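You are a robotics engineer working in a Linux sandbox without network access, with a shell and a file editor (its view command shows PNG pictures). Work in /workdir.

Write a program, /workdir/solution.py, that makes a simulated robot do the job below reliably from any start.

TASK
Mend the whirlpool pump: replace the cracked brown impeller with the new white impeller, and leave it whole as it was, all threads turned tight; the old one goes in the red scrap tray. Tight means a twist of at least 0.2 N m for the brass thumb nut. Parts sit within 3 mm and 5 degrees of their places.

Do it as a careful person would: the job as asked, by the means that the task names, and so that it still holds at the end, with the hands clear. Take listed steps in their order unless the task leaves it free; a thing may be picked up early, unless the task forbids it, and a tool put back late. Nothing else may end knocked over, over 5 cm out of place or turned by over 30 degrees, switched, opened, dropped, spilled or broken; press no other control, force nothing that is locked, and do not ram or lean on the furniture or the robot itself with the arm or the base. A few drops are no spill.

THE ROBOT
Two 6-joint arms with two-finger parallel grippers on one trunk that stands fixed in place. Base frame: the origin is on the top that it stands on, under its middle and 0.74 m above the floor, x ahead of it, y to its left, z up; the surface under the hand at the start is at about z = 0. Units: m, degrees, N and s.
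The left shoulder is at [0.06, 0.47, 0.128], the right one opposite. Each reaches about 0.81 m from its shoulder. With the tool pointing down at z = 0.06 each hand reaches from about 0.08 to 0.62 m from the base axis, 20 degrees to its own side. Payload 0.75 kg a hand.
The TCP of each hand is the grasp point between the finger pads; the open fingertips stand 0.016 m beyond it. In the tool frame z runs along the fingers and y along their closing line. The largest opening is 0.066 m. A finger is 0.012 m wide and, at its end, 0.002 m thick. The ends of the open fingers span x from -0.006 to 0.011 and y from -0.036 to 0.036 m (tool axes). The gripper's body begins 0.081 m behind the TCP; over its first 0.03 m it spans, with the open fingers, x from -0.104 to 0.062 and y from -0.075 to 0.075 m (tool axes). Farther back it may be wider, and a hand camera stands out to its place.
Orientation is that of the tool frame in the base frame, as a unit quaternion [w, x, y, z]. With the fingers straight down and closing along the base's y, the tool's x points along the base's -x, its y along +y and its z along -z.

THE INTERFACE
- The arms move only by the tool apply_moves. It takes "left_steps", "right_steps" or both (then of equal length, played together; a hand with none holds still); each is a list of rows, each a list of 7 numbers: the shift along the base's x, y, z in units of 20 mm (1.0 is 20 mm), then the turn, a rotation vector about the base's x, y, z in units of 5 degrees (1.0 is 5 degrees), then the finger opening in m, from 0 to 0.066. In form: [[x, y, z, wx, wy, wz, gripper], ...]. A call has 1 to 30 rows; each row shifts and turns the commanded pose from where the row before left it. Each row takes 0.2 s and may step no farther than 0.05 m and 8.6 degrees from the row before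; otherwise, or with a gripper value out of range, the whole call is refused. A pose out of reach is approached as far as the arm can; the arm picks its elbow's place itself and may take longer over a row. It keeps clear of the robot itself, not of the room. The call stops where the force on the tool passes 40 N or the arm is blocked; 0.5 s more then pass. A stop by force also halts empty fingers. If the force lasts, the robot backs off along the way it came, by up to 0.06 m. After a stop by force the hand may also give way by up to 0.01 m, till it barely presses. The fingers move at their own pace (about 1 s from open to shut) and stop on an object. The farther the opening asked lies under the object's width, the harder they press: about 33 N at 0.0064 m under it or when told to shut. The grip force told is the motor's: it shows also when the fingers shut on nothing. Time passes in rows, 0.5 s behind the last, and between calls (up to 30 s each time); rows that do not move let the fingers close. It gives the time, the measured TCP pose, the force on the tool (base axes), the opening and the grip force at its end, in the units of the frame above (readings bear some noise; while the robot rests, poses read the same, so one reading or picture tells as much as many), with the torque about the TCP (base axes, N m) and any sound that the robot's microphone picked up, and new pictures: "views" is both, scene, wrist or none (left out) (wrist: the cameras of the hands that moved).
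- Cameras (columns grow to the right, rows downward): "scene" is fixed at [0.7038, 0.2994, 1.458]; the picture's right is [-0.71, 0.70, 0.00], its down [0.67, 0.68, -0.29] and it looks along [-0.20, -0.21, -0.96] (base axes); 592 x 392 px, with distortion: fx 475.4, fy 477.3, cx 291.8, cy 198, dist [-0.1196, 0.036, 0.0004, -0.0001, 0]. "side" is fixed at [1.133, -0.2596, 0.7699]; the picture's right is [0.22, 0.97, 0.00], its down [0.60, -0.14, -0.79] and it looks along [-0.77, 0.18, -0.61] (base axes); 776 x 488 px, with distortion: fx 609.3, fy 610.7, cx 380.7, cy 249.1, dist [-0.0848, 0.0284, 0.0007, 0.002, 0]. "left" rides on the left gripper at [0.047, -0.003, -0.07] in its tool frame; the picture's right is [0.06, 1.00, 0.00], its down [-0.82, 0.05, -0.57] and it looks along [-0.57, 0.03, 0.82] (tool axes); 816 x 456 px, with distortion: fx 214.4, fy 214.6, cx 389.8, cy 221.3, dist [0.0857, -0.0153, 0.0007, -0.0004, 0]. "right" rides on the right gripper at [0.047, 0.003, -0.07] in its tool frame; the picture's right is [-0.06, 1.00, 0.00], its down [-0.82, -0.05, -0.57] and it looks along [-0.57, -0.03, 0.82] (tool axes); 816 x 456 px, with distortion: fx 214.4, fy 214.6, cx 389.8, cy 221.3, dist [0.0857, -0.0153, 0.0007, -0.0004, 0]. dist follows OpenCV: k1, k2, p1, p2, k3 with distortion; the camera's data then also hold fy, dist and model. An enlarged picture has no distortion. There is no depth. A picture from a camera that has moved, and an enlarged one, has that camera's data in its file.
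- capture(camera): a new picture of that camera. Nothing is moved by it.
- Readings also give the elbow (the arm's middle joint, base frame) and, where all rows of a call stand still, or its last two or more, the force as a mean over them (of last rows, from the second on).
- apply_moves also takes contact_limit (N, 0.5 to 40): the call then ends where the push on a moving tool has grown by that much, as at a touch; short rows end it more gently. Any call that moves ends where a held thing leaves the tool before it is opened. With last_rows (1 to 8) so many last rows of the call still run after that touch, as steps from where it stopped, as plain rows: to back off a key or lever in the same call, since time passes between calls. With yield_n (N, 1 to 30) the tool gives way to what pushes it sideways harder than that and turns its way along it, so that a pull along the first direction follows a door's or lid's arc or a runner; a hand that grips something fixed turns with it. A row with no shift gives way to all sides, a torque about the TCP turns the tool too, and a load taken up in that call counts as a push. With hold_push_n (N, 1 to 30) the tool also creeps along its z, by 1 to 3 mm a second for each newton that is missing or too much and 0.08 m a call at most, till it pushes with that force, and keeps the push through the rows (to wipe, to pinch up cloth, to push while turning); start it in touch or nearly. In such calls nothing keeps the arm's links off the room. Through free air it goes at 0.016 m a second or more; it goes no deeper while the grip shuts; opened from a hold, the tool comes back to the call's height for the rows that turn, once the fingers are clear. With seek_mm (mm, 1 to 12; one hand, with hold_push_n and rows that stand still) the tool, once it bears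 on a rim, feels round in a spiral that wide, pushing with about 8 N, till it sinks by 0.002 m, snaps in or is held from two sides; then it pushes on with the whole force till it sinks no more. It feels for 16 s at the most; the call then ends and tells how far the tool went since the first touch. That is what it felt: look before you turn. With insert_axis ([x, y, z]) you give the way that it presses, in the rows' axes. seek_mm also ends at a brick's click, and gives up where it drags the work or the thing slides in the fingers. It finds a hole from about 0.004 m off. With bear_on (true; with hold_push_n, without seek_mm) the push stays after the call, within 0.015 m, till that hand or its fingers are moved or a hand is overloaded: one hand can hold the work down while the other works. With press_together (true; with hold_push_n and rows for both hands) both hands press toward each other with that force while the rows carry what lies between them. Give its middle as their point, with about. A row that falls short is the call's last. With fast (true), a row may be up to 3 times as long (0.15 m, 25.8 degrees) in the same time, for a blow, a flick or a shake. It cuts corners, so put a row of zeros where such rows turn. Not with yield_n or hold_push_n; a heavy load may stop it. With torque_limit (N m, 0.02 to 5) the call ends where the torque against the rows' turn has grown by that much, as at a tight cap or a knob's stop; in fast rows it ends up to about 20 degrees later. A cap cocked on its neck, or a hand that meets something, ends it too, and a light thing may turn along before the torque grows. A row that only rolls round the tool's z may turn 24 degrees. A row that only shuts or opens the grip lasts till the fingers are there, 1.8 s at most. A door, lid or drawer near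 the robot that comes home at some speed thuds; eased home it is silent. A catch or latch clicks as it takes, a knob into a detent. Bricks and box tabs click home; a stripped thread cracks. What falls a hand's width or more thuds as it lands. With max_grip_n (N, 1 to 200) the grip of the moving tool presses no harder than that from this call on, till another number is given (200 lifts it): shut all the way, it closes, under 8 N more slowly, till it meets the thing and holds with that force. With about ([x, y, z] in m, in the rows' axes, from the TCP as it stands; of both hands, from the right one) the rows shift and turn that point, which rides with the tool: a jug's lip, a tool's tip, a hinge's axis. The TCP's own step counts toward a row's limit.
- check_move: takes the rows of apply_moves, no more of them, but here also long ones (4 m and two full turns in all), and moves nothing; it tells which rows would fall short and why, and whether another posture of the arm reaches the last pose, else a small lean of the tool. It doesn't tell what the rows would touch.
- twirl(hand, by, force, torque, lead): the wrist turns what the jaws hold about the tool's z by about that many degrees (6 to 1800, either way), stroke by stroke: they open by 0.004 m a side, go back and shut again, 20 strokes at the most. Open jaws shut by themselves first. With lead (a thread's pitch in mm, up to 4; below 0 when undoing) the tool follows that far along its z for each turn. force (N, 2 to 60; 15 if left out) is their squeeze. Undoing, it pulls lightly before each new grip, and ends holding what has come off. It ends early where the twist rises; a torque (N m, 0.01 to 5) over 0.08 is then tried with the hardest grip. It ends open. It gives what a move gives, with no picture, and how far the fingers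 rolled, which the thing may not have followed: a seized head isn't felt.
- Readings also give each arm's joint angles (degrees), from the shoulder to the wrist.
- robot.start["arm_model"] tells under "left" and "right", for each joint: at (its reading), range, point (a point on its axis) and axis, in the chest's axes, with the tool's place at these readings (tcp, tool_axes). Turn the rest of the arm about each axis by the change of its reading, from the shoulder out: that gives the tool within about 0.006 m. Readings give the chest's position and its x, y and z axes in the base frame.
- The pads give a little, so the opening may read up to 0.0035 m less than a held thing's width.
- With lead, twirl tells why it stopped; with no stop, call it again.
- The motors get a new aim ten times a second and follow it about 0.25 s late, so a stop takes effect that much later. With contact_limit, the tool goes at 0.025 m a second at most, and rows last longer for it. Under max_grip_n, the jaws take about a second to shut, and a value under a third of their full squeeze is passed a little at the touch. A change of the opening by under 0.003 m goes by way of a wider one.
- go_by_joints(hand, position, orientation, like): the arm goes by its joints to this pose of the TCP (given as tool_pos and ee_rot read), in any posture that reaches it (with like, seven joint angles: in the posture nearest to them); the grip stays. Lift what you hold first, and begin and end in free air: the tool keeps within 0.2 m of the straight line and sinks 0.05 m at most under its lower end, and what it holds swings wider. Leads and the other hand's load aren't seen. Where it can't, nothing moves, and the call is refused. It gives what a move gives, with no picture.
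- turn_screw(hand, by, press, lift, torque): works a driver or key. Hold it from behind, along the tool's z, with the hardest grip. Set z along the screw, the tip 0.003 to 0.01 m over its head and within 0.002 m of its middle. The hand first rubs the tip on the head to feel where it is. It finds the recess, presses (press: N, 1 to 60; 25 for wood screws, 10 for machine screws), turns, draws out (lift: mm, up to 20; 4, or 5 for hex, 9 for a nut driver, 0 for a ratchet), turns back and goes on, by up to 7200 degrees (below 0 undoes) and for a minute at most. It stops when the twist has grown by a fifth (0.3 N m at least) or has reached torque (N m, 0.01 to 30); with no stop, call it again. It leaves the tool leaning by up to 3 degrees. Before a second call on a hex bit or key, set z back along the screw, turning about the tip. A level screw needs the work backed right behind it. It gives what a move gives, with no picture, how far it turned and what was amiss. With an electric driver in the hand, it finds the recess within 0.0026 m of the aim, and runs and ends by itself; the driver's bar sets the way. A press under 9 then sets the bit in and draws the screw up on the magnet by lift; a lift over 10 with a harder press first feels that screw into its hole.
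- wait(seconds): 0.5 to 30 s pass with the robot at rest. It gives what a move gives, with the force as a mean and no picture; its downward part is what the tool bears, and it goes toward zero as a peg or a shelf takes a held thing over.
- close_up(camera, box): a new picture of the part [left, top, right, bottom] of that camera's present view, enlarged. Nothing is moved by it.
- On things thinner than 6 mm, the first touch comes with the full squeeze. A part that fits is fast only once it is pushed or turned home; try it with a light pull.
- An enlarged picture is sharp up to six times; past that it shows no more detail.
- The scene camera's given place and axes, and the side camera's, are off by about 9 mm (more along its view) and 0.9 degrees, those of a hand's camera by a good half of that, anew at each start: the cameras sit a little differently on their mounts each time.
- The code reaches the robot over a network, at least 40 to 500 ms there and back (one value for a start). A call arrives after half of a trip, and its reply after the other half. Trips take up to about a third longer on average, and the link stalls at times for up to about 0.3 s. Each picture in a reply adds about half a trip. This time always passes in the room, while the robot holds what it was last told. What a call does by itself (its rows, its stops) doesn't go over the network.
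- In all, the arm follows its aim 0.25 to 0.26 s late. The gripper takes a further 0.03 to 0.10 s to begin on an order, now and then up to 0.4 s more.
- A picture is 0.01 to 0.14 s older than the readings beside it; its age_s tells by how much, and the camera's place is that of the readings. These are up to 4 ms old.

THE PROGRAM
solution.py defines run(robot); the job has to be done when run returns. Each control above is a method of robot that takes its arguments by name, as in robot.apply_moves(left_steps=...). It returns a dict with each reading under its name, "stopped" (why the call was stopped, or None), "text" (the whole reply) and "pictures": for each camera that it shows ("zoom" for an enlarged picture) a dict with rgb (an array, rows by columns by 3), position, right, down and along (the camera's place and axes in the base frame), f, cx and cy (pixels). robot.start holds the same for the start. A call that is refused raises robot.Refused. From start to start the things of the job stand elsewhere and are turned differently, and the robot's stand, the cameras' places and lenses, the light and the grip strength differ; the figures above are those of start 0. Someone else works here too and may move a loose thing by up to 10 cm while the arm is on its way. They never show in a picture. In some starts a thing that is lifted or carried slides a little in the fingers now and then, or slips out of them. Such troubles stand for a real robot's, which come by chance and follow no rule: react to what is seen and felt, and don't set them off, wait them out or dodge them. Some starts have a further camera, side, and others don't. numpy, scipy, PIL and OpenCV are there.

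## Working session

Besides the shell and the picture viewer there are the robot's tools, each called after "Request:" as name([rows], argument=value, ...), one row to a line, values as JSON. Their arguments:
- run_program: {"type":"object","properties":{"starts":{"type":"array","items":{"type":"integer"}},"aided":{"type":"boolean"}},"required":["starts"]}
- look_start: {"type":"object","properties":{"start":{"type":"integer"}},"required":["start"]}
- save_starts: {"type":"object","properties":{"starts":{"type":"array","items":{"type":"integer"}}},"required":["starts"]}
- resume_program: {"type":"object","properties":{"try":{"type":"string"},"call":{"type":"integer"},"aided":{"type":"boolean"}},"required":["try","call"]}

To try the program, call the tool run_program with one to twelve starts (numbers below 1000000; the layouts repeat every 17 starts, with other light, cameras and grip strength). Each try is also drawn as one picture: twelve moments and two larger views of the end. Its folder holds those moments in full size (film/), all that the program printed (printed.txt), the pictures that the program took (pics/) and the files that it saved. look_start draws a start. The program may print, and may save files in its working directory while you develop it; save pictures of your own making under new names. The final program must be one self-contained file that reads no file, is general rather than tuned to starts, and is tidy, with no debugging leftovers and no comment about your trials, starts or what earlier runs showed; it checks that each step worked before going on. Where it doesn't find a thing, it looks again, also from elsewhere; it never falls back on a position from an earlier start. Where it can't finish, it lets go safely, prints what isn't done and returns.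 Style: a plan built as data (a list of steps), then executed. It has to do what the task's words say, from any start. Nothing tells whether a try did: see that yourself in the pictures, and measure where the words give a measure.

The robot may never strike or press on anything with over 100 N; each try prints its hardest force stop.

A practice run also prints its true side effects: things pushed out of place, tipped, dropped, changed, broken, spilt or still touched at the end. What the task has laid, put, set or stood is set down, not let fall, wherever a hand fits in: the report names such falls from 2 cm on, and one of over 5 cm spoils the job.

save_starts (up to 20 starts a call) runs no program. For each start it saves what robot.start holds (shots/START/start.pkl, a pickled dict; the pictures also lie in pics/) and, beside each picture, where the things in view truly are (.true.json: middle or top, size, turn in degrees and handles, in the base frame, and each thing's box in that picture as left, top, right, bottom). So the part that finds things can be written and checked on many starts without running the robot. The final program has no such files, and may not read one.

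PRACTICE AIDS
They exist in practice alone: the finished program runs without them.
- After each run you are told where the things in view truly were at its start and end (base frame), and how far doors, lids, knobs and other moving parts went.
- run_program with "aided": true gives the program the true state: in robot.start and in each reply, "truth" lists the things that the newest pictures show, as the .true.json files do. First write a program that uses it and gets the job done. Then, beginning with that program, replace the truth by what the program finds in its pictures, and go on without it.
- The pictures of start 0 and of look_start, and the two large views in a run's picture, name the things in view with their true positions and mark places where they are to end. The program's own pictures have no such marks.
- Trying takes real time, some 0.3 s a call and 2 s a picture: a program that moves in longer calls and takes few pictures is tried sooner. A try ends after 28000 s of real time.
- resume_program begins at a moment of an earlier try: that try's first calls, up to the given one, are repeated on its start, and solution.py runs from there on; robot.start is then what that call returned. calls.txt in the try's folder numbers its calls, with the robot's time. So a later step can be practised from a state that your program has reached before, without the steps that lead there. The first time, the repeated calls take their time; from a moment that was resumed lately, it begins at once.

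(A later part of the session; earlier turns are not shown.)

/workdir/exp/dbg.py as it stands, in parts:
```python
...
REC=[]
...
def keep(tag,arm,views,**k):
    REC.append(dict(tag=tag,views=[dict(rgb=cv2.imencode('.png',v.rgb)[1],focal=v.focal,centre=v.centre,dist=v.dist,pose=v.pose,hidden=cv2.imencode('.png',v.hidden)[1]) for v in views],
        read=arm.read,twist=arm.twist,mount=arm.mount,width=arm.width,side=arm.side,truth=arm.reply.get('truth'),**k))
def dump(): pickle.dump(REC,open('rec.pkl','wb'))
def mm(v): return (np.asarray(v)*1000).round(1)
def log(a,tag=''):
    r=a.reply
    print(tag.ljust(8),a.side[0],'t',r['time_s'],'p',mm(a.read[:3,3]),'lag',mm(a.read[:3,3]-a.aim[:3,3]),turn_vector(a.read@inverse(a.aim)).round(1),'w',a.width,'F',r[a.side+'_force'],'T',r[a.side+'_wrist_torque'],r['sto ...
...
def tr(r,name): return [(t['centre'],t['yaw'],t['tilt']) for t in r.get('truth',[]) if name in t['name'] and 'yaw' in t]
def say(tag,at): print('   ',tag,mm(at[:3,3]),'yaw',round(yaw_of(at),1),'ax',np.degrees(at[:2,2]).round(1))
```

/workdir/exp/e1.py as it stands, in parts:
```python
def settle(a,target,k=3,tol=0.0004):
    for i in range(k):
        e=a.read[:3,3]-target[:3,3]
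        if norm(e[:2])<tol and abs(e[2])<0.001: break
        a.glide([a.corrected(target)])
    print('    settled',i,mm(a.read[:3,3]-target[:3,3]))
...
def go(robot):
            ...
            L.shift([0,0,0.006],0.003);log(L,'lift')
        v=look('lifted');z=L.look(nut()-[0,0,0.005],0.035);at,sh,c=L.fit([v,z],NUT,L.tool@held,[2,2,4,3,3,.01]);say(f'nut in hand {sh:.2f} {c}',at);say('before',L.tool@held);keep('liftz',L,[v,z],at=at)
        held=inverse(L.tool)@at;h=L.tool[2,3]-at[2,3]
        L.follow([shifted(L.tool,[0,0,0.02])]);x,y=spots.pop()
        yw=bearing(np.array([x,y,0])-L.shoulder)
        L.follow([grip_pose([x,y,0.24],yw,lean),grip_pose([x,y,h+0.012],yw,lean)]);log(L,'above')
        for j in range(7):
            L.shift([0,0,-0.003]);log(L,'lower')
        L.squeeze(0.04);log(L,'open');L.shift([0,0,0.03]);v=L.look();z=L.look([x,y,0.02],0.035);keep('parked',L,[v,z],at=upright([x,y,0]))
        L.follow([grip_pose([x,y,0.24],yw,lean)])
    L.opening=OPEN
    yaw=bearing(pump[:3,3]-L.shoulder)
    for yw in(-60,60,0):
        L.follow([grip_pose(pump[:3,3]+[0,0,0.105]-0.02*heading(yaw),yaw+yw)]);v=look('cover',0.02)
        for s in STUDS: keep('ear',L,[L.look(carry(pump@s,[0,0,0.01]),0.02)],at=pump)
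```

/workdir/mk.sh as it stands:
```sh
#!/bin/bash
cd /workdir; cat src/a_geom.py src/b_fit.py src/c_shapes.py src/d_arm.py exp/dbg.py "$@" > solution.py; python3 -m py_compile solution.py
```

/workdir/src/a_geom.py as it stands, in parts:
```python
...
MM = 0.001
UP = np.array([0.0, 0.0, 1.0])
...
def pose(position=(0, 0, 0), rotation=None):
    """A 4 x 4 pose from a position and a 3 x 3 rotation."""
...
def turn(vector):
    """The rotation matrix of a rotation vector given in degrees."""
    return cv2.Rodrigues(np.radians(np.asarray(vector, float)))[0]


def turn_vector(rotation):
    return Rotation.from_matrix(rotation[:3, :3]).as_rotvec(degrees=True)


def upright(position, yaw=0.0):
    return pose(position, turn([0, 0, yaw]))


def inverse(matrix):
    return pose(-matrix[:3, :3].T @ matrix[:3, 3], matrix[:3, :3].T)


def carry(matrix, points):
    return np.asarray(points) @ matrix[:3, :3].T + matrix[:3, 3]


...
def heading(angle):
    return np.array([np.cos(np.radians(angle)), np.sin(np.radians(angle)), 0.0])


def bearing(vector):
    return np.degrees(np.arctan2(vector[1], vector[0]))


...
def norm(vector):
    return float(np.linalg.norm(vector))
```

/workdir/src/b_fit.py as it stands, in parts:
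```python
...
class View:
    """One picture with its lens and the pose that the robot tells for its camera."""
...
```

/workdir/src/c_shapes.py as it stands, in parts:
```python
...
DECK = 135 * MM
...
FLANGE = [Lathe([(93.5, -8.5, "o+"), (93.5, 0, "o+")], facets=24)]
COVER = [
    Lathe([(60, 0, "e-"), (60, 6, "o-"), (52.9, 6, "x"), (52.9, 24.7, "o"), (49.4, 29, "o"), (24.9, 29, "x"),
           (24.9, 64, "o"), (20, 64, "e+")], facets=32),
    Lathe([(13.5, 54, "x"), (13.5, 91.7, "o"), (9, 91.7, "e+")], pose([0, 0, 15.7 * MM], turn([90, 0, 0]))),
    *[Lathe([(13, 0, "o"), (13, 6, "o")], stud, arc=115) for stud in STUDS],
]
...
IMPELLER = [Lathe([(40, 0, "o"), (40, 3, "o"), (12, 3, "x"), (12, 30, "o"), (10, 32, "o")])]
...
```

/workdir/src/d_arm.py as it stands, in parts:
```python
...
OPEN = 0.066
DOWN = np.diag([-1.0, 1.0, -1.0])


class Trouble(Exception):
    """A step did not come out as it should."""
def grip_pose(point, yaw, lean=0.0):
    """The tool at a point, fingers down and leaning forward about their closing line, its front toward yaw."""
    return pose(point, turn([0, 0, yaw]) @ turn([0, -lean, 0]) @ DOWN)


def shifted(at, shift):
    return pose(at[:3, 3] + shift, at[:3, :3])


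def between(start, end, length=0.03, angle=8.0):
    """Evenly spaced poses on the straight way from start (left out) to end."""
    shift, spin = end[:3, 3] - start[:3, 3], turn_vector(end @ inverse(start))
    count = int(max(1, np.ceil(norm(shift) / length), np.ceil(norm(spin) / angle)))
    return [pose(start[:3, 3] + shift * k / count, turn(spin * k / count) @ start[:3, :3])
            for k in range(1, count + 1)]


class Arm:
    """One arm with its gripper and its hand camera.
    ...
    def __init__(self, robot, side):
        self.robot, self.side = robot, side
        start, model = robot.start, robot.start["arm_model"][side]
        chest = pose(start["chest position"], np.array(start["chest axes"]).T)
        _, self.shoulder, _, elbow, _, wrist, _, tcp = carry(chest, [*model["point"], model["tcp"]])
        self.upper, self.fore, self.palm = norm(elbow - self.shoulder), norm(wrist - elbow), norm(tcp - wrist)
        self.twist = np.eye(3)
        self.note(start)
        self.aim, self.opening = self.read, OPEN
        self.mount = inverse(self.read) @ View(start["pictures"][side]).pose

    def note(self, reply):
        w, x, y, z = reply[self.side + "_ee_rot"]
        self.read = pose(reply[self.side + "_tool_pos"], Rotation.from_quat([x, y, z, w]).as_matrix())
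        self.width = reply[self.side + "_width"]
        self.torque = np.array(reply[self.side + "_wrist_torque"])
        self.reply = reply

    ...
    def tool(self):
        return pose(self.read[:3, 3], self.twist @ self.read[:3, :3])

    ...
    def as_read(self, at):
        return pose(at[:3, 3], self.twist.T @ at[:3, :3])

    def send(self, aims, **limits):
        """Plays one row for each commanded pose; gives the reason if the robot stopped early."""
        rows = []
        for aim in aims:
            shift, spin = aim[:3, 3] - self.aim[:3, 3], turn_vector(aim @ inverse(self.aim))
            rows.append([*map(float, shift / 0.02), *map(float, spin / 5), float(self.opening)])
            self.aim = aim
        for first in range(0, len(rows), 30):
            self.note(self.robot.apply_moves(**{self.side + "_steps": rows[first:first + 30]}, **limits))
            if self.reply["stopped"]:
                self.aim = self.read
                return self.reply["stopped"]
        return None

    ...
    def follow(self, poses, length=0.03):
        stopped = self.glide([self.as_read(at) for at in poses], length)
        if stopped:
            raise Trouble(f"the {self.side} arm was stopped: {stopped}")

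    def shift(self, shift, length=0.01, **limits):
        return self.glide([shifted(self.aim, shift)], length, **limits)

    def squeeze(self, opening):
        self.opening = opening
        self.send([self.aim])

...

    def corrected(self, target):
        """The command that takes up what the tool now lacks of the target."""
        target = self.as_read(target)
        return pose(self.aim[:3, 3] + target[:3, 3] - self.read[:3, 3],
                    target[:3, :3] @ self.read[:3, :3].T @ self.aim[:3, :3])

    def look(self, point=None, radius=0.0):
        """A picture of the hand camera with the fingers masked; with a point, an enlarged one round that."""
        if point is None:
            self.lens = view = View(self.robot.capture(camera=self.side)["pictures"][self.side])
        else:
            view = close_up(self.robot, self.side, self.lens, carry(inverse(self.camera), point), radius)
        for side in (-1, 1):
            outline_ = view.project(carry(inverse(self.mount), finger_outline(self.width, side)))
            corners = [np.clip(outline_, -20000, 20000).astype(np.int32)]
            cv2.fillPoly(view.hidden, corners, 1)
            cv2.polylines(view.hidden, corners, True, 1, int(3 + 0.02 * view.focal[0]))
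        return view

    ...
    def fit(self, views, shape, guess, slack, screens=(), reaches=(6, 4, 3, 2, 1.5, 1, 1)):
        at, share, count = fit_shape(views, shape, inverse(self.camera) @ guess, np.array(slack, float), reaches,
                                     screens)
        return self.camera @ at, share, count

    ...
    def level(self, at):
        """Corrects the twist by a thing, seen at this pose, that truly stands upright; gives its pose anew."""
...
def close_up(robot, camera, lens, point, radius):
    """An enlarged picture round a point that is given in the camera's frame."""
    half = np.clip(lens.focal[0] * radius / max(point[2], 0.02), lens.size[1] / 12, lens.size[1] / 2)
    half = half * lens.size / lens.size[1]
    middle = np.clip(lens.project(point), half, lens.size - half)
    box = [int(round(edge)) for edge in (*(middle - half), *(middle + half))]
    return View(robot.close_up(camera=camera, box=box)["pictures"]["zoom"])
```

View /workdir/pics/a.png

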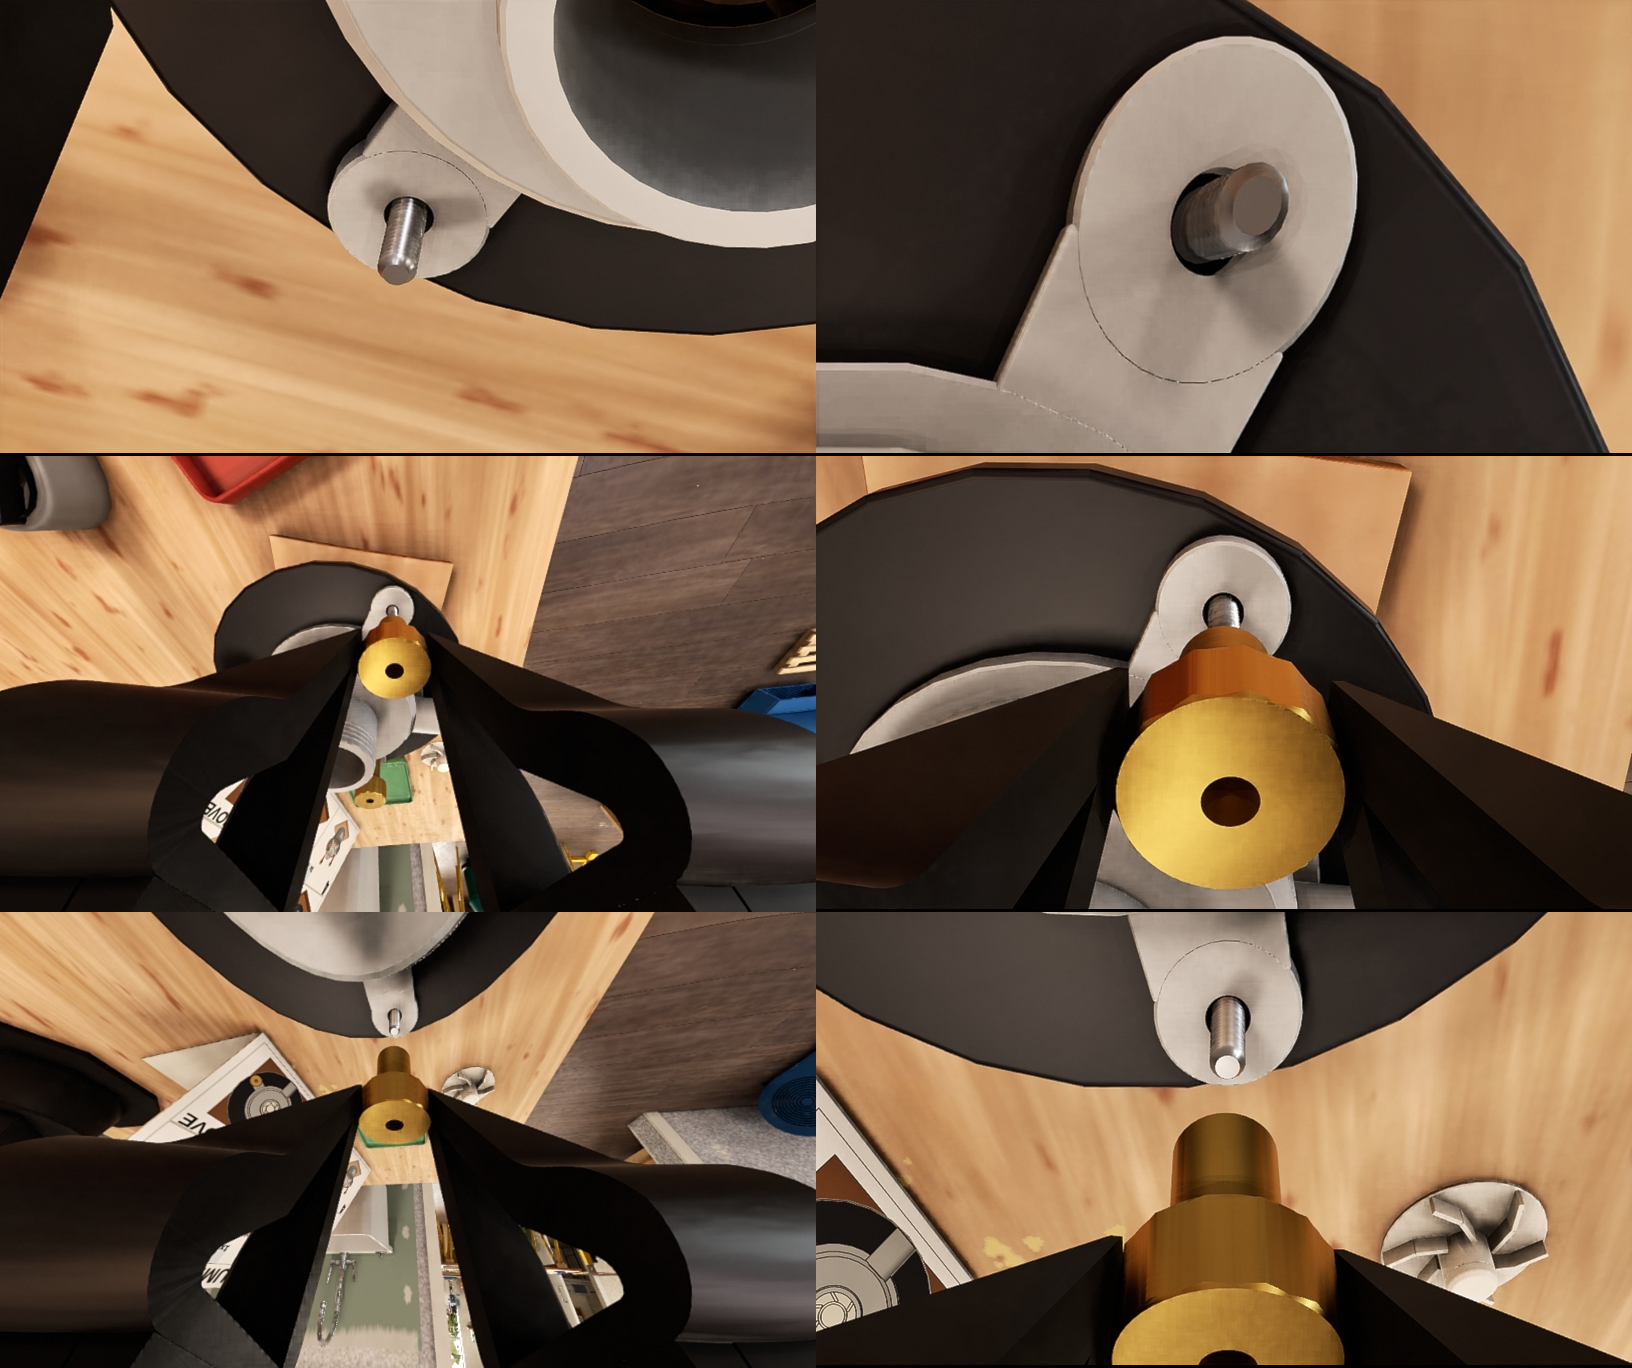

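```bash
cd /workdir && python3 - <<'E'
s=open('src/d_arm.py').read()
s=s.replace('''    def send(self, aims, **limits):''','''    def skeleton(self, tools):
        """Elbow, wrist and the six joint axes for a stack of tool poses."""
        wrist = tools[..., :3, 3] - self.palm * tools[..., :3, 2]
        span = wrist - self.shoulder
        length = np.linalg.norm(span, axis=-1, keepdims=True)
        side = unit(np.cross(UP, span))
        ahead = np.minimum((self.upper ** 2 - self.fore ** 2 + length ** 2) / (2 * length), self.upper)
        elbow = self.shoulder + (ahead * span + np.sqrt(self.upper ** 2 - ahead ** 2) * np.cross(span, side)) / length
        fore = unit(wrist - elbow)
        return elbow, wrist, (UP, side, side, fore, unit(np.cross(fore, tools[..., :3, 2])), tools[..., :3, 2])

    def send(self, aims, **limits):''')
s=s.replace('''    def look(self, point=None''','''    def settle(self, target, tolerance=0.35 * MM, tries=3):
        """Brings the tool exactly to a pose close by.

        Friction holds each joint anywhere within a band. So all of them come in from the same side each time, the
        side from which they come when the tool is lowered, and the lag of one run is taken up in the next.
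        """
        aim = self.as_read(target) if self.lag is None else self.as_read(target) @ self.lag
        for _ in range(tries):
            elbow, wrist, axes = self.skeleton(aim)
            back = np.eye(4)
            for point, axis, angle in zip((self.shoulder, self.shoulder, elbow, wrist, wrist, wrist), axes, RUN_UP):
                back = back @ pose(point, turn(axis * angle)) @ pose(-point)
            rows = between(self.aim, back @ aim)
            stopped = self.send(rows + rows[-1:] + between(rows[-1], aim, 0.012))
            if stopped:
                raise Trouble(f"the {self.side} arm was stopped: {stopped}")
            self.lag = inverse(self.read) @ aim
            aim, miss = self.as_read(target) @ self.lag, self.read[:3, 3] - target[:3, 3]
            log(self, "  run-up"); print("      miss", mm(miss), turn_vector(self.tool @ inverse(target)).round(2))
            if norm(miss[:2]) < tolerance and abs(miss[2]) < 4 * tolerance:
                return

    def look(self, point=None''')
s=s.replace("self.twist = np.eye(3)\n","self.twist, self.lag = np.eye(3), None\n")
s=s.replace("DOWN = np.diag([-1.0, 1.0, -1.0])\n","DOWN = np.diag([-1.0, 1.0, -1.0])\nRUN_UP = (0.5, -1.8, -1.6, 1.0, 1.2, 1.2)\n")
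open('src/d_arm.py','w').write(s)
s=open('src/a_geom.py').read()
s+='''

def unit(vectors):
    return vectors / (np.linalg.norm(vectors, axis=-1, keepdims=True) + 1e-12)
'''
open('src/a_geom.py','w').write(s)
E
cat >> exp/dbg.py <<'E'
def resume(robot,s):
    st=pickle.load(open(f'/workdir/shots/{s}/start.pkl','rb'));now=robot.start
    print('start keys',[k for k in now if not k.startswith(('left','right'))],list(now['pictures']))
    robot.start=st;A=[Arm(robot,'left'),Arm(robot,'right')]
    for a in A: a.note(now);a.aim=a.read;a.opening=min(OPEN,a.width)
    return A
def truth(a,*names):
    r=a.robot.capture(camera='scene');print('    TRUTH',*[(n,tr(r,n)) for n in names])
E
cat > exp/e3.py <<'E'
def run(robot):
    try: go(robot)
    finally: dump()
def go(robot):
    L,R=resume(robot,0)
    L.mount=pose(np.array([42.2,-4.2,-66.6])*MM,L.mount[:3,:3])
    pump=upright([0.298,0.0375,DECK],117.6);yaw=bearing(pump[:3,3]-L.shoulder)
    def look(tag,S=FLANGE+COVER):
        nonlocal pump
        v=L.look();at,sh,n=L.fit([v],S,pump,[5,5,5,2,2,2]);pump=L.level(at)
        say(f'{tag} pump {sh:.2f} {n} twist {turn_vector(L.twist).round(1)}',pump);keep(tag,L,[v],at=pump);return v
    look('c0');rng=np.random.default_rng(1)
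    for i in range(5):
        L.settle(grip_pose(pump[:3,3]+[0,0,0.09]+rng.normal(size=3)*0.003,yaw),tries=2,tolerance=0)
    look('c1');L.settle(grip_pose(pump[:3,3]+[0,0,0.051],yaw));look('c2')
    L.squeeze(0);log(L,'shut');look('c3');held=inverse(L.tool)@pump
    for j in range(5):
        L.shift([0,0,0.009],0.003);log(L,'lift')
    def inhand(tag,S):
        nonlocal held
        v=L.look();at,sh,n=L.fit([v],S,L.tool@held,[3,3,3,2,2,2]);say(f'{tag} in hand {sh:.2f} {n} moved',inverse(held)@inverse(L.tool)@at);held=inverse(L.tool)@at;keep(tag,L,[v],at=at,pump=pump)
    inhand('lifted',COVER);truth(L,'cover','motor')
    for d in([0,0,-0.012],[0,0,-0.008]):
        L.shift(d);log(L);inhand('low',COVER)
    L.shift([0,0,0.035]);T=L.tool
    for d in(0.05*heading(yaw),0.06*heading(yaw+90)):
        L.follow([shifted(T,d)]);inhand('aside',COVER)
    p=np.array([-0.10,0.17,0]);yw=bearing(p-L.shoulder)
    L.follow([grip_pose([0.2,0.2,0.26],-70),grip_pose([0,0.2,0.26],-100),grip_pose(p+[0,0,0.24],yw),grip_pose(p+[0,0,0.075],yw)]);log(L,'above');inhand('table',COVER)
    print(L.shift([0,0,-0.04],0.005,contact_limit=8));log(L,'touch');print(L.reply['text']);L.send([L.aim]);log(L,'rest')
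    L.squeeze(OPEN);log(L,'open');L.shift([0,0,0.05]);inhand('parkedcover',COVER) if 0 else keep('parkedcover',L,[L.look()],at=L.tool@held)
    L.follow([grip_pose(p+[0,0,0.24],yw),grip_pose([0,0.2,0.26],-100),grip_pose([0.2,0.2,0.26],-70)]);truth(L,'cover')
    def bare(tag,yws,h):
        for yw in yws:
            L.follow([grip_pose(pump[:3,3]+[0,0,h]-0.01*heading(yaw),yaw+yw)]);v=look(tag,FLANGE);REC.pop();keep(tag,L,[v,L.look(pump[:3,3]+[0,0,0.015],0.055)],at=pump)
    bare('old',(-70,70,0),0.085)
    L.opening=0.04;L.settle(grip_pose(pump[:3,3]+[0,0,0.038],yaw));L.squeeze(0);log(L,'shut');held=inverse(L.tool)@pump@pose([0,0,.004])
    for j in range(8):
        L.shift([0,0,0.005],0.003);log(L,'lift')
        if j in(3,7): inhand('imp',IMPELLER)
    truth(L,'brown','motor');T=L.tool
    for d in(0.03*heading(yaw),0.04*heading(yaw+90)):
        L.follow([shifted(T,d+[0,0,0.01])]);inhand('impaside',IMPELLER)
    p=np.array([0.100,0.163,0]);yw=bearing(p-L.shoulder)
    L.follow([grip_pose(p+[0,0,0.24],yw),grip_pose(p+[0,0,0.12],yw)]);keep('tray',L,[L.look()]);L.follow([grip_pose(p+[0,0,0.06],yw)]);log(L,'above')
    print(L.shift([0,0,-0.04],0.005,contact_limit=8));log(L,'touch');L.squeeze(0.045);L.shift([0,0,0.05]);keep('scrapped',L,[L.look()])
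    L.follow([grip_pose(p+[0,0,0.24],yw)])
    bare('bare',(-70,70,0),0.07)
    L.follow([grip_pose([0.3,0.2,0.27],-45),grip_pose([0.3,0.47,0.33],0,15)])
    for cam in('scene','side'):
        r=robot.capture(camera=cam);v=View(r['pictures'][cam]);keep(cam,L,[v,close_up(robot,cam,v,carry(inverse(v.pose),pump[:3,3]),0.08)],at=pump)
    L.send([L.aim])
E
./mk.sh exp/e3.py
```

```text
(no output)
```

Request:
resume_program(try="010_start0", call=372, aided=true)

```text
start 0: the program crashed; ended at 815 s after 54 calls; force stops 1, the hardest at 40 N; side effects: wp cover is still touched; picture: runs/012_start0/film.png
truly, at the start (base frame, m): pump motor middle [0.295, 0.034, 0.081], turned 119.0 degrees; pump cover middle [0.295, 0.034, 0.167], turned 119.0 degrees; new white impeller middle [0.561, -0.096, 0.016], turned -178.0 degrees; brass thumb nut middle [0.227, -0.004, 0.16], turned 119.0 degrees; brass thumb nut middle [0.354, -0.017, 0.16], turned 119.0 degrees; brass thumb nut middle [0.283, 0.111, 0.16], turned 119.0 degrees; cracked brown impeller middle [0.295, 0.034, 0.155], turned 119.0 degrees; red scrap tray middle [0.098, 0.16, 0.015], turned 150.0 degrees; pump leaflet middle [0.378, -0.398, 0.133], turned 140.0 degrees; green spares tray middle [0.516, -0.248, 0.007], turned 135.0 degrees
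truly, at the end (base frame, m): pump motor middle [0.294, 0.035, 0.081], turned 119.0 degrees; pump cover middle [0.295, 0.035, 0.167], turned 119.0 degrees; new white impeller middle [0.561, -0.096, 0.016], turned -178.0 degrees; brass thumb nut middle [0.267, 0.226, 0.019], turned 151.0 degrees; brass thumb nut middle [0.219, 0.242, 0.019], turned 1.0 degrees; brass thumb nut middle [0.237, 0.306, 0.019], turned 122.0 degrees; cracked brown impeller middle [0.294, 0.035, 0.155], turned 119.0 degrees; scrap top [0.098, 0.16, 0.004], turned 150.0 degrees; red scrap tray middle [0.098, 0.16, 0.015], turned 150.0 degrees; pump leaflet middle [0.378, -0.398, 0.133], turned 140.0 degrees; yellow t-shirt middle [0.277, -0.644, 0.034]; green spares tray middle [0.516, -0.248, 0.007], turned 135.0 degrees
7.1] [-1.   0.4  0.3] w 0.0 F [-1.5, -1.7, 4.8] T [0.18, -0.23, -0.1] 
time_s: 785.0
left_tool_pos: [-0.1161, 0.2005, 0.0421]
left_ee_rot: [-0.014, 0.856, 0.516, 0.004]
left_force: [-1.5, -1.7, 4.8]
left_wrist_torque: [0.18, -0.23, -0.1]
left_width: 0.0
left_grasp_force: 23.3
left_joint angles: [122.4, 5.1, 0.0, 121.8, 1.5, 54.3, 3.6]
left_elbow: [0.0122, 0.3979, 0.4223]
right_tool_pos: [0.2992, -0.4727, 0.3354]
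right_ee_rot: [-0.002, 0.002, 1.0, 0.008]
right_force: [-0.6, 0.2, 0.1]
right_wrist_torque: [-0.01, 0.01, -0.02]
right_width: 0.0661
right_grasp_force: 0.0
right_joint angles: [-1.4, -19.0, 0.0, 88.7, 0.9, 110.5, -0.9]
right_elbow: [0.0169, -0.4711, 0.4324]
left joints allow a turn about the tool's z of: [170.0, -170.0]
chest position: [-0.0, -0.0, 0.1279]
chest axes: [[1.0, 0.0, 0.0], [0.0, 1.0, 0.0], [0.0, 0.0, 1.0]]
rest     l t 786.3 p [-115.9  200.7   41.1] lag [-15.9  30.7   6.1] [-0.9  0.5  0.4] w 0.0 F [-1.2, -0.9, 4.1] T [0.16, -0.17, -0.06] 
open     l t 788.3 p [-115.4  201.6   40.1] lag [-15.4  31.6   5.1] [-0.7  0.2  0.1] w 0.0655 F [0.6, -0.5, 3.3] T [0.16, -0.19, -0.11] 
    TRUTH ('cover', [([0.294, 0.035, 0.167], 118.0, 0)])
    old pump 0.73 99 twist [-2.7  0.4  0. ] [297.3  39.3 134.2] yaw 117.5 ax [-0.  0.]
    old pump 0.74 92 twist [-2.   0.4  0. ] [296.2  38.4 134.4] yaw 117.4 ax [ 0. -0.]
    old pump 0.74 111 twist [-2.1  0.2  0. ] [296.8  39.3 134. ] yaw 117.5 ax [-0.  0.]
  run-up l t 813.2 p [282.8  69.  178.8] lag [-11.9  33.9  19.8] [-1.9 -1.7 -0.3] w 0.0391 F [3.7, -2.7, 25.8] T [0.52, -0.07, -0.12] 
      miss [-14.   29.7   6.8] [-0.71 -0.79  0.12]
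Traceback (most recent call last):
  File "solution.py", line 624, in run
    try: go(robot)
         ~~^^^^^^^
  File "solution.py", line 659, in go
    L.opening=0.04;L.settle(grip_pose(pump[:3,3]+[0,0,0.038],yaw));L.squeeze(0);log(L,'shut');held=inverse(L.tool)@pump@pose([0,0,.004])
                   ~~~~~~~~^^^^^^^^^^^^^^^^^^^^^^^^^^^^^^^^^^^^^^^
  File "solution.py", line 529, in settle
    raise Trouble(f"the {self.side} arm was stopped: {stopped}")
<run_path>.Trouble: the left arm was stopped: stopped in row 3 (left hand): the force on the tool passed its limit at 40 N (the readings are from after the stop); the commanded pose is now the measured one
```

```bash
cd /workdir; ls runs | tail -2; cut -c1-200 runs/012*/printed.txt | head -120
```

```text
011_start28
012_start0
start keys ['stopped', 'text', 'time_s', 'chest position', 'chest axes', 'truth', 'pictures', 'arm_model'] []
    c0 pump 0.85 605 twist [-2.5 -0.2  0. ] [297.8  37.8 134.6] yaw 117.6 ax [-0. -0.]
  run-up l t 725.6 p [301.7  43.6 238.5] lag [ 2.9  3.3 12.9] [-1.6 -0.9 -0.2] w 0.066 F [2.8, -2.2, 5.8] T [0.27, 0.01, 0.01] 
      miss [ 2.9  3.3 12.9] [-1.57 -0.86 -0.14]
  run-up l t 727.5 p [297.9  40.6 224.7] lag [ 2.1  3.3 12.1] [-1.5 -0.7  0. ] w 0.066 F [-0.8, 1.9, 2.0] T [0.14, -0.03, -0.02] 
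      miss [-0.9  0.3 -0.9] [0.09 0.16 0.2 ]
  run-up l t 729.5 p [294.5  40.6 224.9] lag [ 2.7  3.4 11.1] [-1.3 -0.6 -0. ] w 0.066 F [-4.7, 9.0, -3.1] T [-0.12, -0.2, -0.01] 
      miss [ 0.6  0.1 -1. ] [ 0.19  0.1  -0.06]
  run-up l t 731.5 p [294.2  40.2 226.7] lag [ 3.   3.1 11.9] [-1.3 -0.6 -0.1] w 0.066 F [-2.1, 4.9, -0.7] T [-0.11, -0.16, 0.04] 
      miss [ 0.3 -0.3  0.8] [-0.03 -0.04 -0.05]
  run-up l t 733.6 p [296.   39.1 225.9] lag [ 2.9  2.7 12.1] [-1.2 -0.8 -0.2] w 0.066 F [-1.5, 2.4, 1.4] T [0.07, -0.13, 0.07] 
      miss [-0.2 -0.4  0.2] [ 0.17 -0.16 -0.15]
  run-up l t 735.6 p [295.9  39.  225.1] lag [ 2.6  2.2 11.5] [-1.2 -0.9 -0.4] w 0.066 F [2.6, -5.7, 6.3] T [0.24, 0.05, 0.01] 
      miss [-0.3 -0.5 -0.6] [-0.09 -0.14 -0.15]
  run-up l t 737.6 p [298.6  38.8 227.9] lag [ 2.6  3.1 13.2] [-1.3 -0.8 -0.3] w 0.066 F [1.4, -1.4, 5.4] T [0.29, 0.02, 0.0] 
      miss [-0.1  0.9  1.7] [-0.07  0.12  0.1 ]
  run-up l t 739.6 p [298.4  38.  225.1] lag [ 2.3  3.2 12.1] [-1.4 -0.7 -0.2] w 0.066 F [2.8, -6.0, 6.2] T [0.28, 0.01, 0.01] 
      miss [-0.3  0.1 -1.1] [-0.07  0.12  0.1 ]
  run-up l t 741.8 p [295.6  36.9 221. ] lag [ 2.3  2.8 10. ] [-1.  -0.7 -0.3] w 0.066 F [-2.9, 6.0, -1.9] T [-0.11, -0.17, 0.03] 
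      miss [ 0.  -0.4 -2.1] [ 0.38 -0.02 -0.15]
  run-up l t 743.8 p [296.4  36.8 222.2] lag [3.1 2.3 9.1] [-1.1 -0.5 -0.1] w 0.066 F [4.0, -5.6, 4.7] T [0.24, 0.01, 0.01] 
      miss [ 0.8 -0.5 -0.9] [-0.11  0.28  0.25]
    c1 pump 0.81 632 twist [-2.6 -0.1  0. ] [298.2  38.1 134.6] yaw 117.7 ax [-0.  0.]
  run-up l t 746.6 p [297.7  39.3 189.8] lag [ 2.5  3.5 13.3] [-1.  -1.  -0.4] w 0.066 F [2.1, -3.0, 6.3] T [0.26, 0.01, 0.0] 
      miss [-0.5  1.2  4.2] [ 0.1  -0.53 -0.3 ]
  run-up l t 748.6 p [297.6  38.2 185.5] lag [ 2.   3.7 13.1] [-1.3 -1.1 -0.1] w 0.066 F [2.0, -2.6, 5.2] T [0.28, 0.03, 0.0] 
      miss [-0.6  0.1 -0.1] [-0.33 -0.12  0.26]
  run-up l t 750.7 p [298.4  38.5 185.6] lag [ 2.3  4.1 13.1] [-1.2 -0.9 -0.4] w 0.066 F [1.7, -3.9, 5.0] T [0.27, 0.01, -0.02] 
      miss [ 0.2  0.4 -0. ] [ 0.16  0.24 -0.31]
    c2 pump 0.79 409 twist [-2.6  0.1  0. ] [298.2  38.9 136.2] yaw 117.4 ax [0. 0.]
shut     l t 753.6 p [297.6  38.1 183.7] lag [ 1.5  3.7 11.2] [-1.2 -0.6 -0.4] w 0.0494 F [1.6, -3.4, 7.3] T [0.29, -0.23, 0.0] 
    c3 pump 0.75 375 twist [-2.6  0.   0. ] [297.4  38.4 134.6] yaw 117.4 ax [ 0. -0.]
lift     l t 756.3 p [297.1  38.9 187.9] lag [1.  4.5 6.4] [-0.8 -0.2 -0.4] w 0.0494 F [-9.6, 17.9, -9.0] T [-0.18, -0.24, 0.0] 
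lift     l t 758.1 p [297.3  38.9 196.7] lag [1.2 4.5 6.2] [-0.8 -0.2 -0.2] w 0.0494 F [-9.2, 17.4, -10.6] T [-0.25, -0.25, 0.05] 
lift     l t 759.9 p [297.1  39.1 206. ] lag [1.  4.7 6.5] [-0.6 -0.1 -0.2] w 0.0494 F [-9.3, 18.6, -9.8] T [-0.18, -0.18, 0.02] 
lift     l t 761.6 p [297.4  38.4 215.6] lag [1.3 4.  7.1] [-0.6 -0.1 -0.2] w 0.0494 F [-11.5, 20.4, -10.7] T [-0.16, -0.2, 0.06] 
lift     l t 764.0 p [297.5  39.  227.4] lag [0. 0. 0.] [0. 0. 0.] w 0.0 F [-9.0, 16.8, -10.2] T [-0.27, 0.0, -0.02] stopped in row 4 (left hand): the held thing left the tool; the commanded pose is n
    lifted in hand 0.10 287 moved [ 0.  -0.5  0.1] yaw -0.3 ax [-0.1  0.3]
    TRUTH ('cover', [([0.294, 0.035, 0.167], 118.0, 0)]) ('motor', [([0.294, 0.035, 0.081], 119.0, 0)])
         l t 766.9 p [298.3  37.  206.6] lag [ 0.8 -2.  -8.8] [0.6 0.4 0. ] w 0.0 F [13.3, -22.3, 7.8] T [0.21, 0.09, -0.01] 
    low in hand 0.13 286 moved [ 0.6  0.3 -0.2] yaw -0.0 ax [0.  0.2]
         l t 768.9 p [298.3  37.2 198.4] lag [ 0.8 -1.8 -9. ] [0.6 0.4 0. ] w 0.0 F [12.7, -23.8, 8.0] T [0.22, 0.05, -0.03] 
    low in hand 0.19 295 moved [ 0.7 -0.5  0.1] yaw -0.3 ax [0.2 0.2]
    aside in hand 0.12 295 moved [-0.4 -0.3 -0.7] yaw -0.1 ax [-0.   0.2]
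    aside in hand 0.10 311 moved [ 0.2  0.6 -0.4] yaw 0.4 ax [ 0.4 -0.5]
above    l t 781.7 p [-115.9  200.2   82.1] lag [-15.9  30.2   7.1] [-1.   0.4  0.4] w 0.0 F [-1.2, -1.4, 4.7] T [0.06, -0.17, -0.05] 
    table in hand 0.02 311 moved [-0.3  0.3  0.3] yaw 0.4 ax [ 0.2 -0.3]
None
touch    l t 785.0 p [-116.1  200.5   42.1] lag [-16.1  30.5   7.1] [-1.   0.4  0.3] w 0.0 F [-1.5, -1.7, 4.8] T [0.18, -0.23, -0.1] 
time_s: 785.0
left_tool_pos: [-0.1161, 0.2005, 0.0421]
left_ee_rot: [-0.014, 0.856, 0.516, 0.004]
left_force: [-1.5, -1.7, 4.8]
left_wrist_torque: [0.18, -0.23, -0.1]
left_width: 0.0
left_grasp_force: 23.3
left_joint angles: [122.4, 5.1, 0.0, 121.8, 1.5, 54.3, 3.6]
left_elbow: [0.0122, 0.3979, 0.4223]
right_tool_pos: [0.2992, -0.4727, 0.3354]
right_ee_rot: [-0.002, 0.002, 1.0, 0.008]
right_force: [-0.6, 0.2, 0.1]
right_wrist_torque: [-0.01, 0.01, -0.02]
right_width: 0.0661
right_grasp_force: 0.0
right_joint angles: [-1.4, -19.0, 0.0, 88.7, 0.9, 110.5, -0.9]
right_elbow: [0.0169, -0.4711, 0.4324]
left joints allow a turn about the tool's z of: [170.0, -170.0]
chest position: [-0.0, -0.0, 0.1279]
chest axes: [[1.0, 0.0, 0.0], [0.0, 1.0, 0.0], [0.0, 0.0, 1.0]]
rest     l t 786.3 p [-115.9  200.7   41.1] lag [-15.9  30.7   6.1] [-0.9  0.5  0.4] w 0.0 F [-1.2, -0.9, 4.1] T [0.16, -0.17, -0.06] 
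open     l t 788.3 p [-115.4  201.6   40.1] lag [-15.4  31.6   5.1] [-0.7  0.2  0.1] w 0.0655 F [0.6, -0.5, 3.3] T [0.16, -0.19, -0.11] 
    TRUTH ('cover', [([0.294, 0.035, 0.167], 118.0, 0)])
    old pump 0.73 99 twist [-2.7  0.4  0. ] [297.3  39.3 134.2] yaw 117.5 ax [-0.  0.]
    old pump 0.74 92 twist [-2.   0.4  0. ] [296.2  38.4 134.4] yaw 117.4 ax [ 0. -0.]
    old pump 0.74 111 twist [-2.1  0.2  0. ] [296.8  39.3 134. ] yaw 117.5 ax [-0.  0.]
  run-up l t 813.2 p [282.8  69.  178.8] lag [-11.9  33.9  19.8] [-1.9 -1.7 -0.3] w 0.0391 F [3.7, -2.7, 25.8] T [0.52, -0.07, -0.12] 
      miss [-14.   29.7   6.8] [-0.71 -0.79  0.12]
Traceback (most recent call last):
  File "solution.py", line 624, in run
    try: go(robot)
         ~~^^^^^^^
  File "solution.py", line 659, in go
    L.opening=0.04;L.settle(grip_pose(pump[:3,3]+[0,0,0.038],yaw));L.squeeze(0);log(L,'shut');held=inverse(L.tool)@pump@pose([0,0,.004])
                   ~~~~~~~~^^^^^^^^^^^^^^^^^^^^^^^^^^^^^^^^^^^^^^^
  File "solution.py", line 529, in settle
    raise Trouble(f"the {self.side} arm was stopped: {stopped}")
<run_path>.Trouble: the left arm was stopped: stopped in row 3 (left hand): the force on the tool passed its limit at 40 N (the readings are from after the stop); the commanded pose is now the measure
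```

```bash
cd /workdir && python3 - <<'E'
s=open('src/d_arm.py').read()
s=s.replace("self.twist, self.lag = np.eye(3), None\n","self.twist, self.lag = np.eye(3), np.eye(4)\n")
s=s.replace("RUN_UP = (0.5, -1.8, -1.6, 1.0, 1.2, 1.2)","RUN_UP = (0.5, -2.2, -2.4, 1.2, 1.6, 1.2)")
a=s.index("    def corrected(");b=s.index("    def settle(")
s=s[:a]+'''    def leading(self, target):
        """The command that brings the tool to a target if it lags as it last did."""
        return pose(target[:3, 3] + self.lag[:3, 3], self.lag[:3, :3] @ self.twist.T @ target[:3, :3])

'''+s[b:]
s=s.replace('''        aim = self.as_read(target) if self.lag is None else self.as_read(target) @ self.lag
        for _ in range(tries):
''','''        for _ in range(tries):
            aim = self.leading(target)
''')
s=s.replace('''            self.lag = inverse(self.read) @ aim
            aim, miss = self.as_read(target) @ self.lag, self.read[:3, 3] - target[:3, 3]
            log(self, "  run-up"); print("      miss", mm(miss), turn_vector(self.tool @ inverse(target)).round(2))
''','''            self.lag = pose(aim[:3, 3] - self.read[:3, 3], aim[:3, :3] @ self.read[:3, :3].T)
            miss = self.read[:3, 3] - target[:3, 3]
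            print("      miss", mm(miss), turn_vector(self.tool @ inverse(target)).round(2), 'lag', mm(self.lag[:3,3]), self.reply[self.side+'_force'])
''')
open('src/d_arm.py','w').write(s)
s=open('exp/dbg.py').read()
s=s.replace("    return A\n","""    for a in A:
        r=robot.go_by_joints(hand=a.side,position=now[a.side+'_tool_pos'],orientation=now[a.side+'_ee_rot'],like=now[a.side+'_joint angles']);a.note(r);log(a,'sync')
    return A
""").replace("    print('start keys',[k for k in now if not k.startswith(('left','right'))],list(now['pictures']))\n","")
open('exp/dbg.py','w').write(s)
s=open('exp/e3.py').read()
s=s.replace("for i in range(5):\n        L.settle","for i in range(3):\n        L.settle")
a=s.index("    look('c1')");b=s.index("    def inhand")
s=s[:a]+'''    def lift(n,step):
        for j in range(n):
            st=L.shift([0,0,step],0.003);log(L,'lift')
            if st: return False
        return True
    for t in range(3):
        look('c1');L.settle(grip_pose(pump[:3,3]+[0,0,0.051],yaw));look('c2')
        L.squeeze(0);log(L,'shut');look('c3');held=inverse(L.tool)@pump
        if lift(5,0.009): break
        L.squeeze(OPEN);truth(L,'cover');L.follow([grip_pose(pump[:3,3]+[0,0,0.09],yaw)])
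'''+s[b:]
s=s.replace("(0.05*heading(yaw),0.06*heading(yaw+90))","(-0.05*heading(yaw),0.06*heading(yaw+90))").replace("L.shift([0,0,0.035])","L.shift([0,0,0.03])").replace("(0.03*heading(yaw),0.04*heading(yaw+90))","(0.015*heading(yaw),0.04*heading(yaw+90))").replace("print(L.reply['text']);","")
open('exp/e3.py','w').write(s)
E
./mk.sh exp/e3.py
```

```text
(no output)
```

Request:
resume_program(try="010_start0", call=372, aided=true)

```text
start 0: the program ran to its end; ended at 867 s after 92 calls; force stops 0; side effects: none; picture: runs/013_start0/film.png
truly, at the start (base frame, m): pump motor middle [0.295, 0.034, 0.081], turned 119.0 degrees; pump cover middle [0.295, 0.034, 0.167], turned 119.0 degrees; new white impeller middle [0.561, -0.096, 0.016], turned -178.0 degrees; brass thumb nut middle [0.227, -0.004, 0.16], turned 119.0 degrees; brass thumb nut middle [0.354, -0.017, 0.16], turned 119.0 degrees; brass thumb nut middle [0.283, 0.111, 0.16], turned 119.0 degrees; cracked brown impeller middle [0.295, 0.034, 0.155], turned 119.0 degrees; red scrap tray middle [0.098, 0.16, 0.015], turned 150.0 degrees; pump leaflet middle [0.378, -0.398, 0.133], turned 140.0 degrees; green spares tray middle [0.516, -0.248, 0.007], turned 135.0 degrees
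truly, at the end (base frame, m): pump motor middle [0.294, 0.035, 0.081], turned 119.0 degrees; pump cover middle [-0.107, 0.166, 0.032], turned 63.0 degrees; new white impeller middle [0.561, -0.096, 0.016], turned -178.0 degrees; brass thumb nut middle [0.267, 0.226, 0.019], turned 151.0 degrees; brass thumb nut middle [0.219, 0.242, 0.019], turned 1.0 degrees; brass thumb nut middle [0.237, 0.306, 0.019], turned 122.0 degrees; cracked brown impeller middle [0.095, 0.153, 0.02], turned 98.0 degrees; scrap top [0.098, 0.16, 0.004], turned 150.0 degrees; pump leaflet middle [0.378, -0.398, 0.133], turned 140.0 degrees; yellow t-shirt middle [0.277, -0.644, 0.034]
[-0.4  0.3  0.2] [-0.33  0.15  0.  ] lag [-0.9  2.3 -4.3] [2.1, -2.3, 5.5]
shut     l t 812.0 p [298.   38.9 171.1] lag [ 1.5 -2.1  2.7] [-0.3 -0.4  0.4] w 0.023 F [0.4, 0.9, 4.4] T [-0.04, 0.09, -0.02] 
lift     l t 813.5 p [298.   38.9 171.2] lag [ 1.5 -2.1 -2.2] [-0.2 -0.5  0.4] w 0.023 F [-6.5, 13.0, -7.4] T [-0.37, -0.16, 0.0] 
lift     l t 814.9 p [298.   38.8 171.2] lag [ 1.5 -2.2 -7.2] [ 0.4 -0.2  0.4] w 0.023 F [-7.9, 14.9, -13.5] T [-0.36, -0.18, 0.0] 
lift     l t 816.2 p [297.8  39.2 177.2] lag [ 1.3 -1.8 -6.2] [ 0.6 -0.1  0.4] w 0.023 F [-5.6, 12.3, -7.8] T [-0.28, -0.07, -0.01]  heard: pop
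lift     l t 817.6 p [297.8  39.3 183. ] lag [ 1.3 -1.7 -5.4] [ 0.4 -0.2  0.4] w 0.023 F [-4.6, 11.5, -8.5] T [-0.27, -0.22, -0.06] 
    imp in hand 0.85 121 moved [-0.2 -0.4 -0.2] yaw 0.0 ax [-0.3  0. ]
lift     l t 819.7 p [297.7  39.3 188.1] lag [ 1.2 -1.7 -5.3] [ 0.4 -0.2  0.4] w 0.023 F [-6.8, 11.8, -8.9] T [-0.26, -0.18, -0.01] 
lift     l t 821.0 p [297.3  39.8 196.3] lag [ 0.8 -1.2 -2.1] [ 0.3 -0.2  0.5] w 0.023 F [-8.3, 15.1, -7.0] T [-0.18, -0.17, 0.0] 
lift     l t 822.4 p [297.1  40.2 202.4] lag [ 0.6 -0.8 -1. ] [ 0.3 -0.2  0.5] w 0.023 F [-9.8, 17.7, -8.1] T [-0.17, -0.15, 0.0] 
lift     l t 823.8 p [296.7  40.2 206.9] lag [ 0.2 -0.8 -1.5] [ 0.2 -0.3  0.5] w 0.023 F [-9.4, 19.1, -8.5] T [-0.23, -0.17, -0.02] 
    imp in hand 0.84 121 moved [-0.   0.   0.2] yaw -0.0 ax [ 0.5 -0. ]
    TRUTH ('brown', [([0.293, 0.037, 0.191], 118.0, 0)]) ('motor', [([0.294, 0.035, 0.081], 119.0, 0)])
    impaside in hand 0.90 121 moved [-0.  -0.  -0.1] yaw 0.0 ax [-0. -0.]
    impaside in hand 0.85 122 moved [-0.   0.   0.1] yaw 0.0 ax [ 0.1 -0. ]
above    l t 834.8 p [101.3 160.6  66.8] lag [ 1.3 -2.4  6.8] [-0.8 -0.2  0.3] w 0.023 F [0.9, -1.1, 4.4] T [0.18, -0.06, -0.02] 
stopped in row 8 (left hand): the force on the tool changed by as much as was asked; the commanded pose now lies on the row's line, as far along as the tool got
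touch    l t 837.5 p [101.5 159.1  35.7] lag [0. 0. 0.] [0. 0. 0.] w 0.023 F [0.2, 3.5, -0.2] T [-0.35, -0.1, -0.02] stopped in row 8 (left hand): the force on the tool changed by as much as was asked; the commanded pose now lies on the row's line, as far along as the tool got
    bare pump 0.85 73 twist [-2.8  0.4  0. ] [298.1  39.1 134.4] yaw 117.4 ax [-0. -0.]
    bare pump 0.89 73 twist [-2.2  0.1  0. ] [297.5  37.9 134.5] yaw 117.5 ax [ 0. -0.]
    bare pump 0.87 74 twist [-2.5 -0.   0. ] [298.1  38.7 134.5] yaw 117.5 ax [0. 0.]
```

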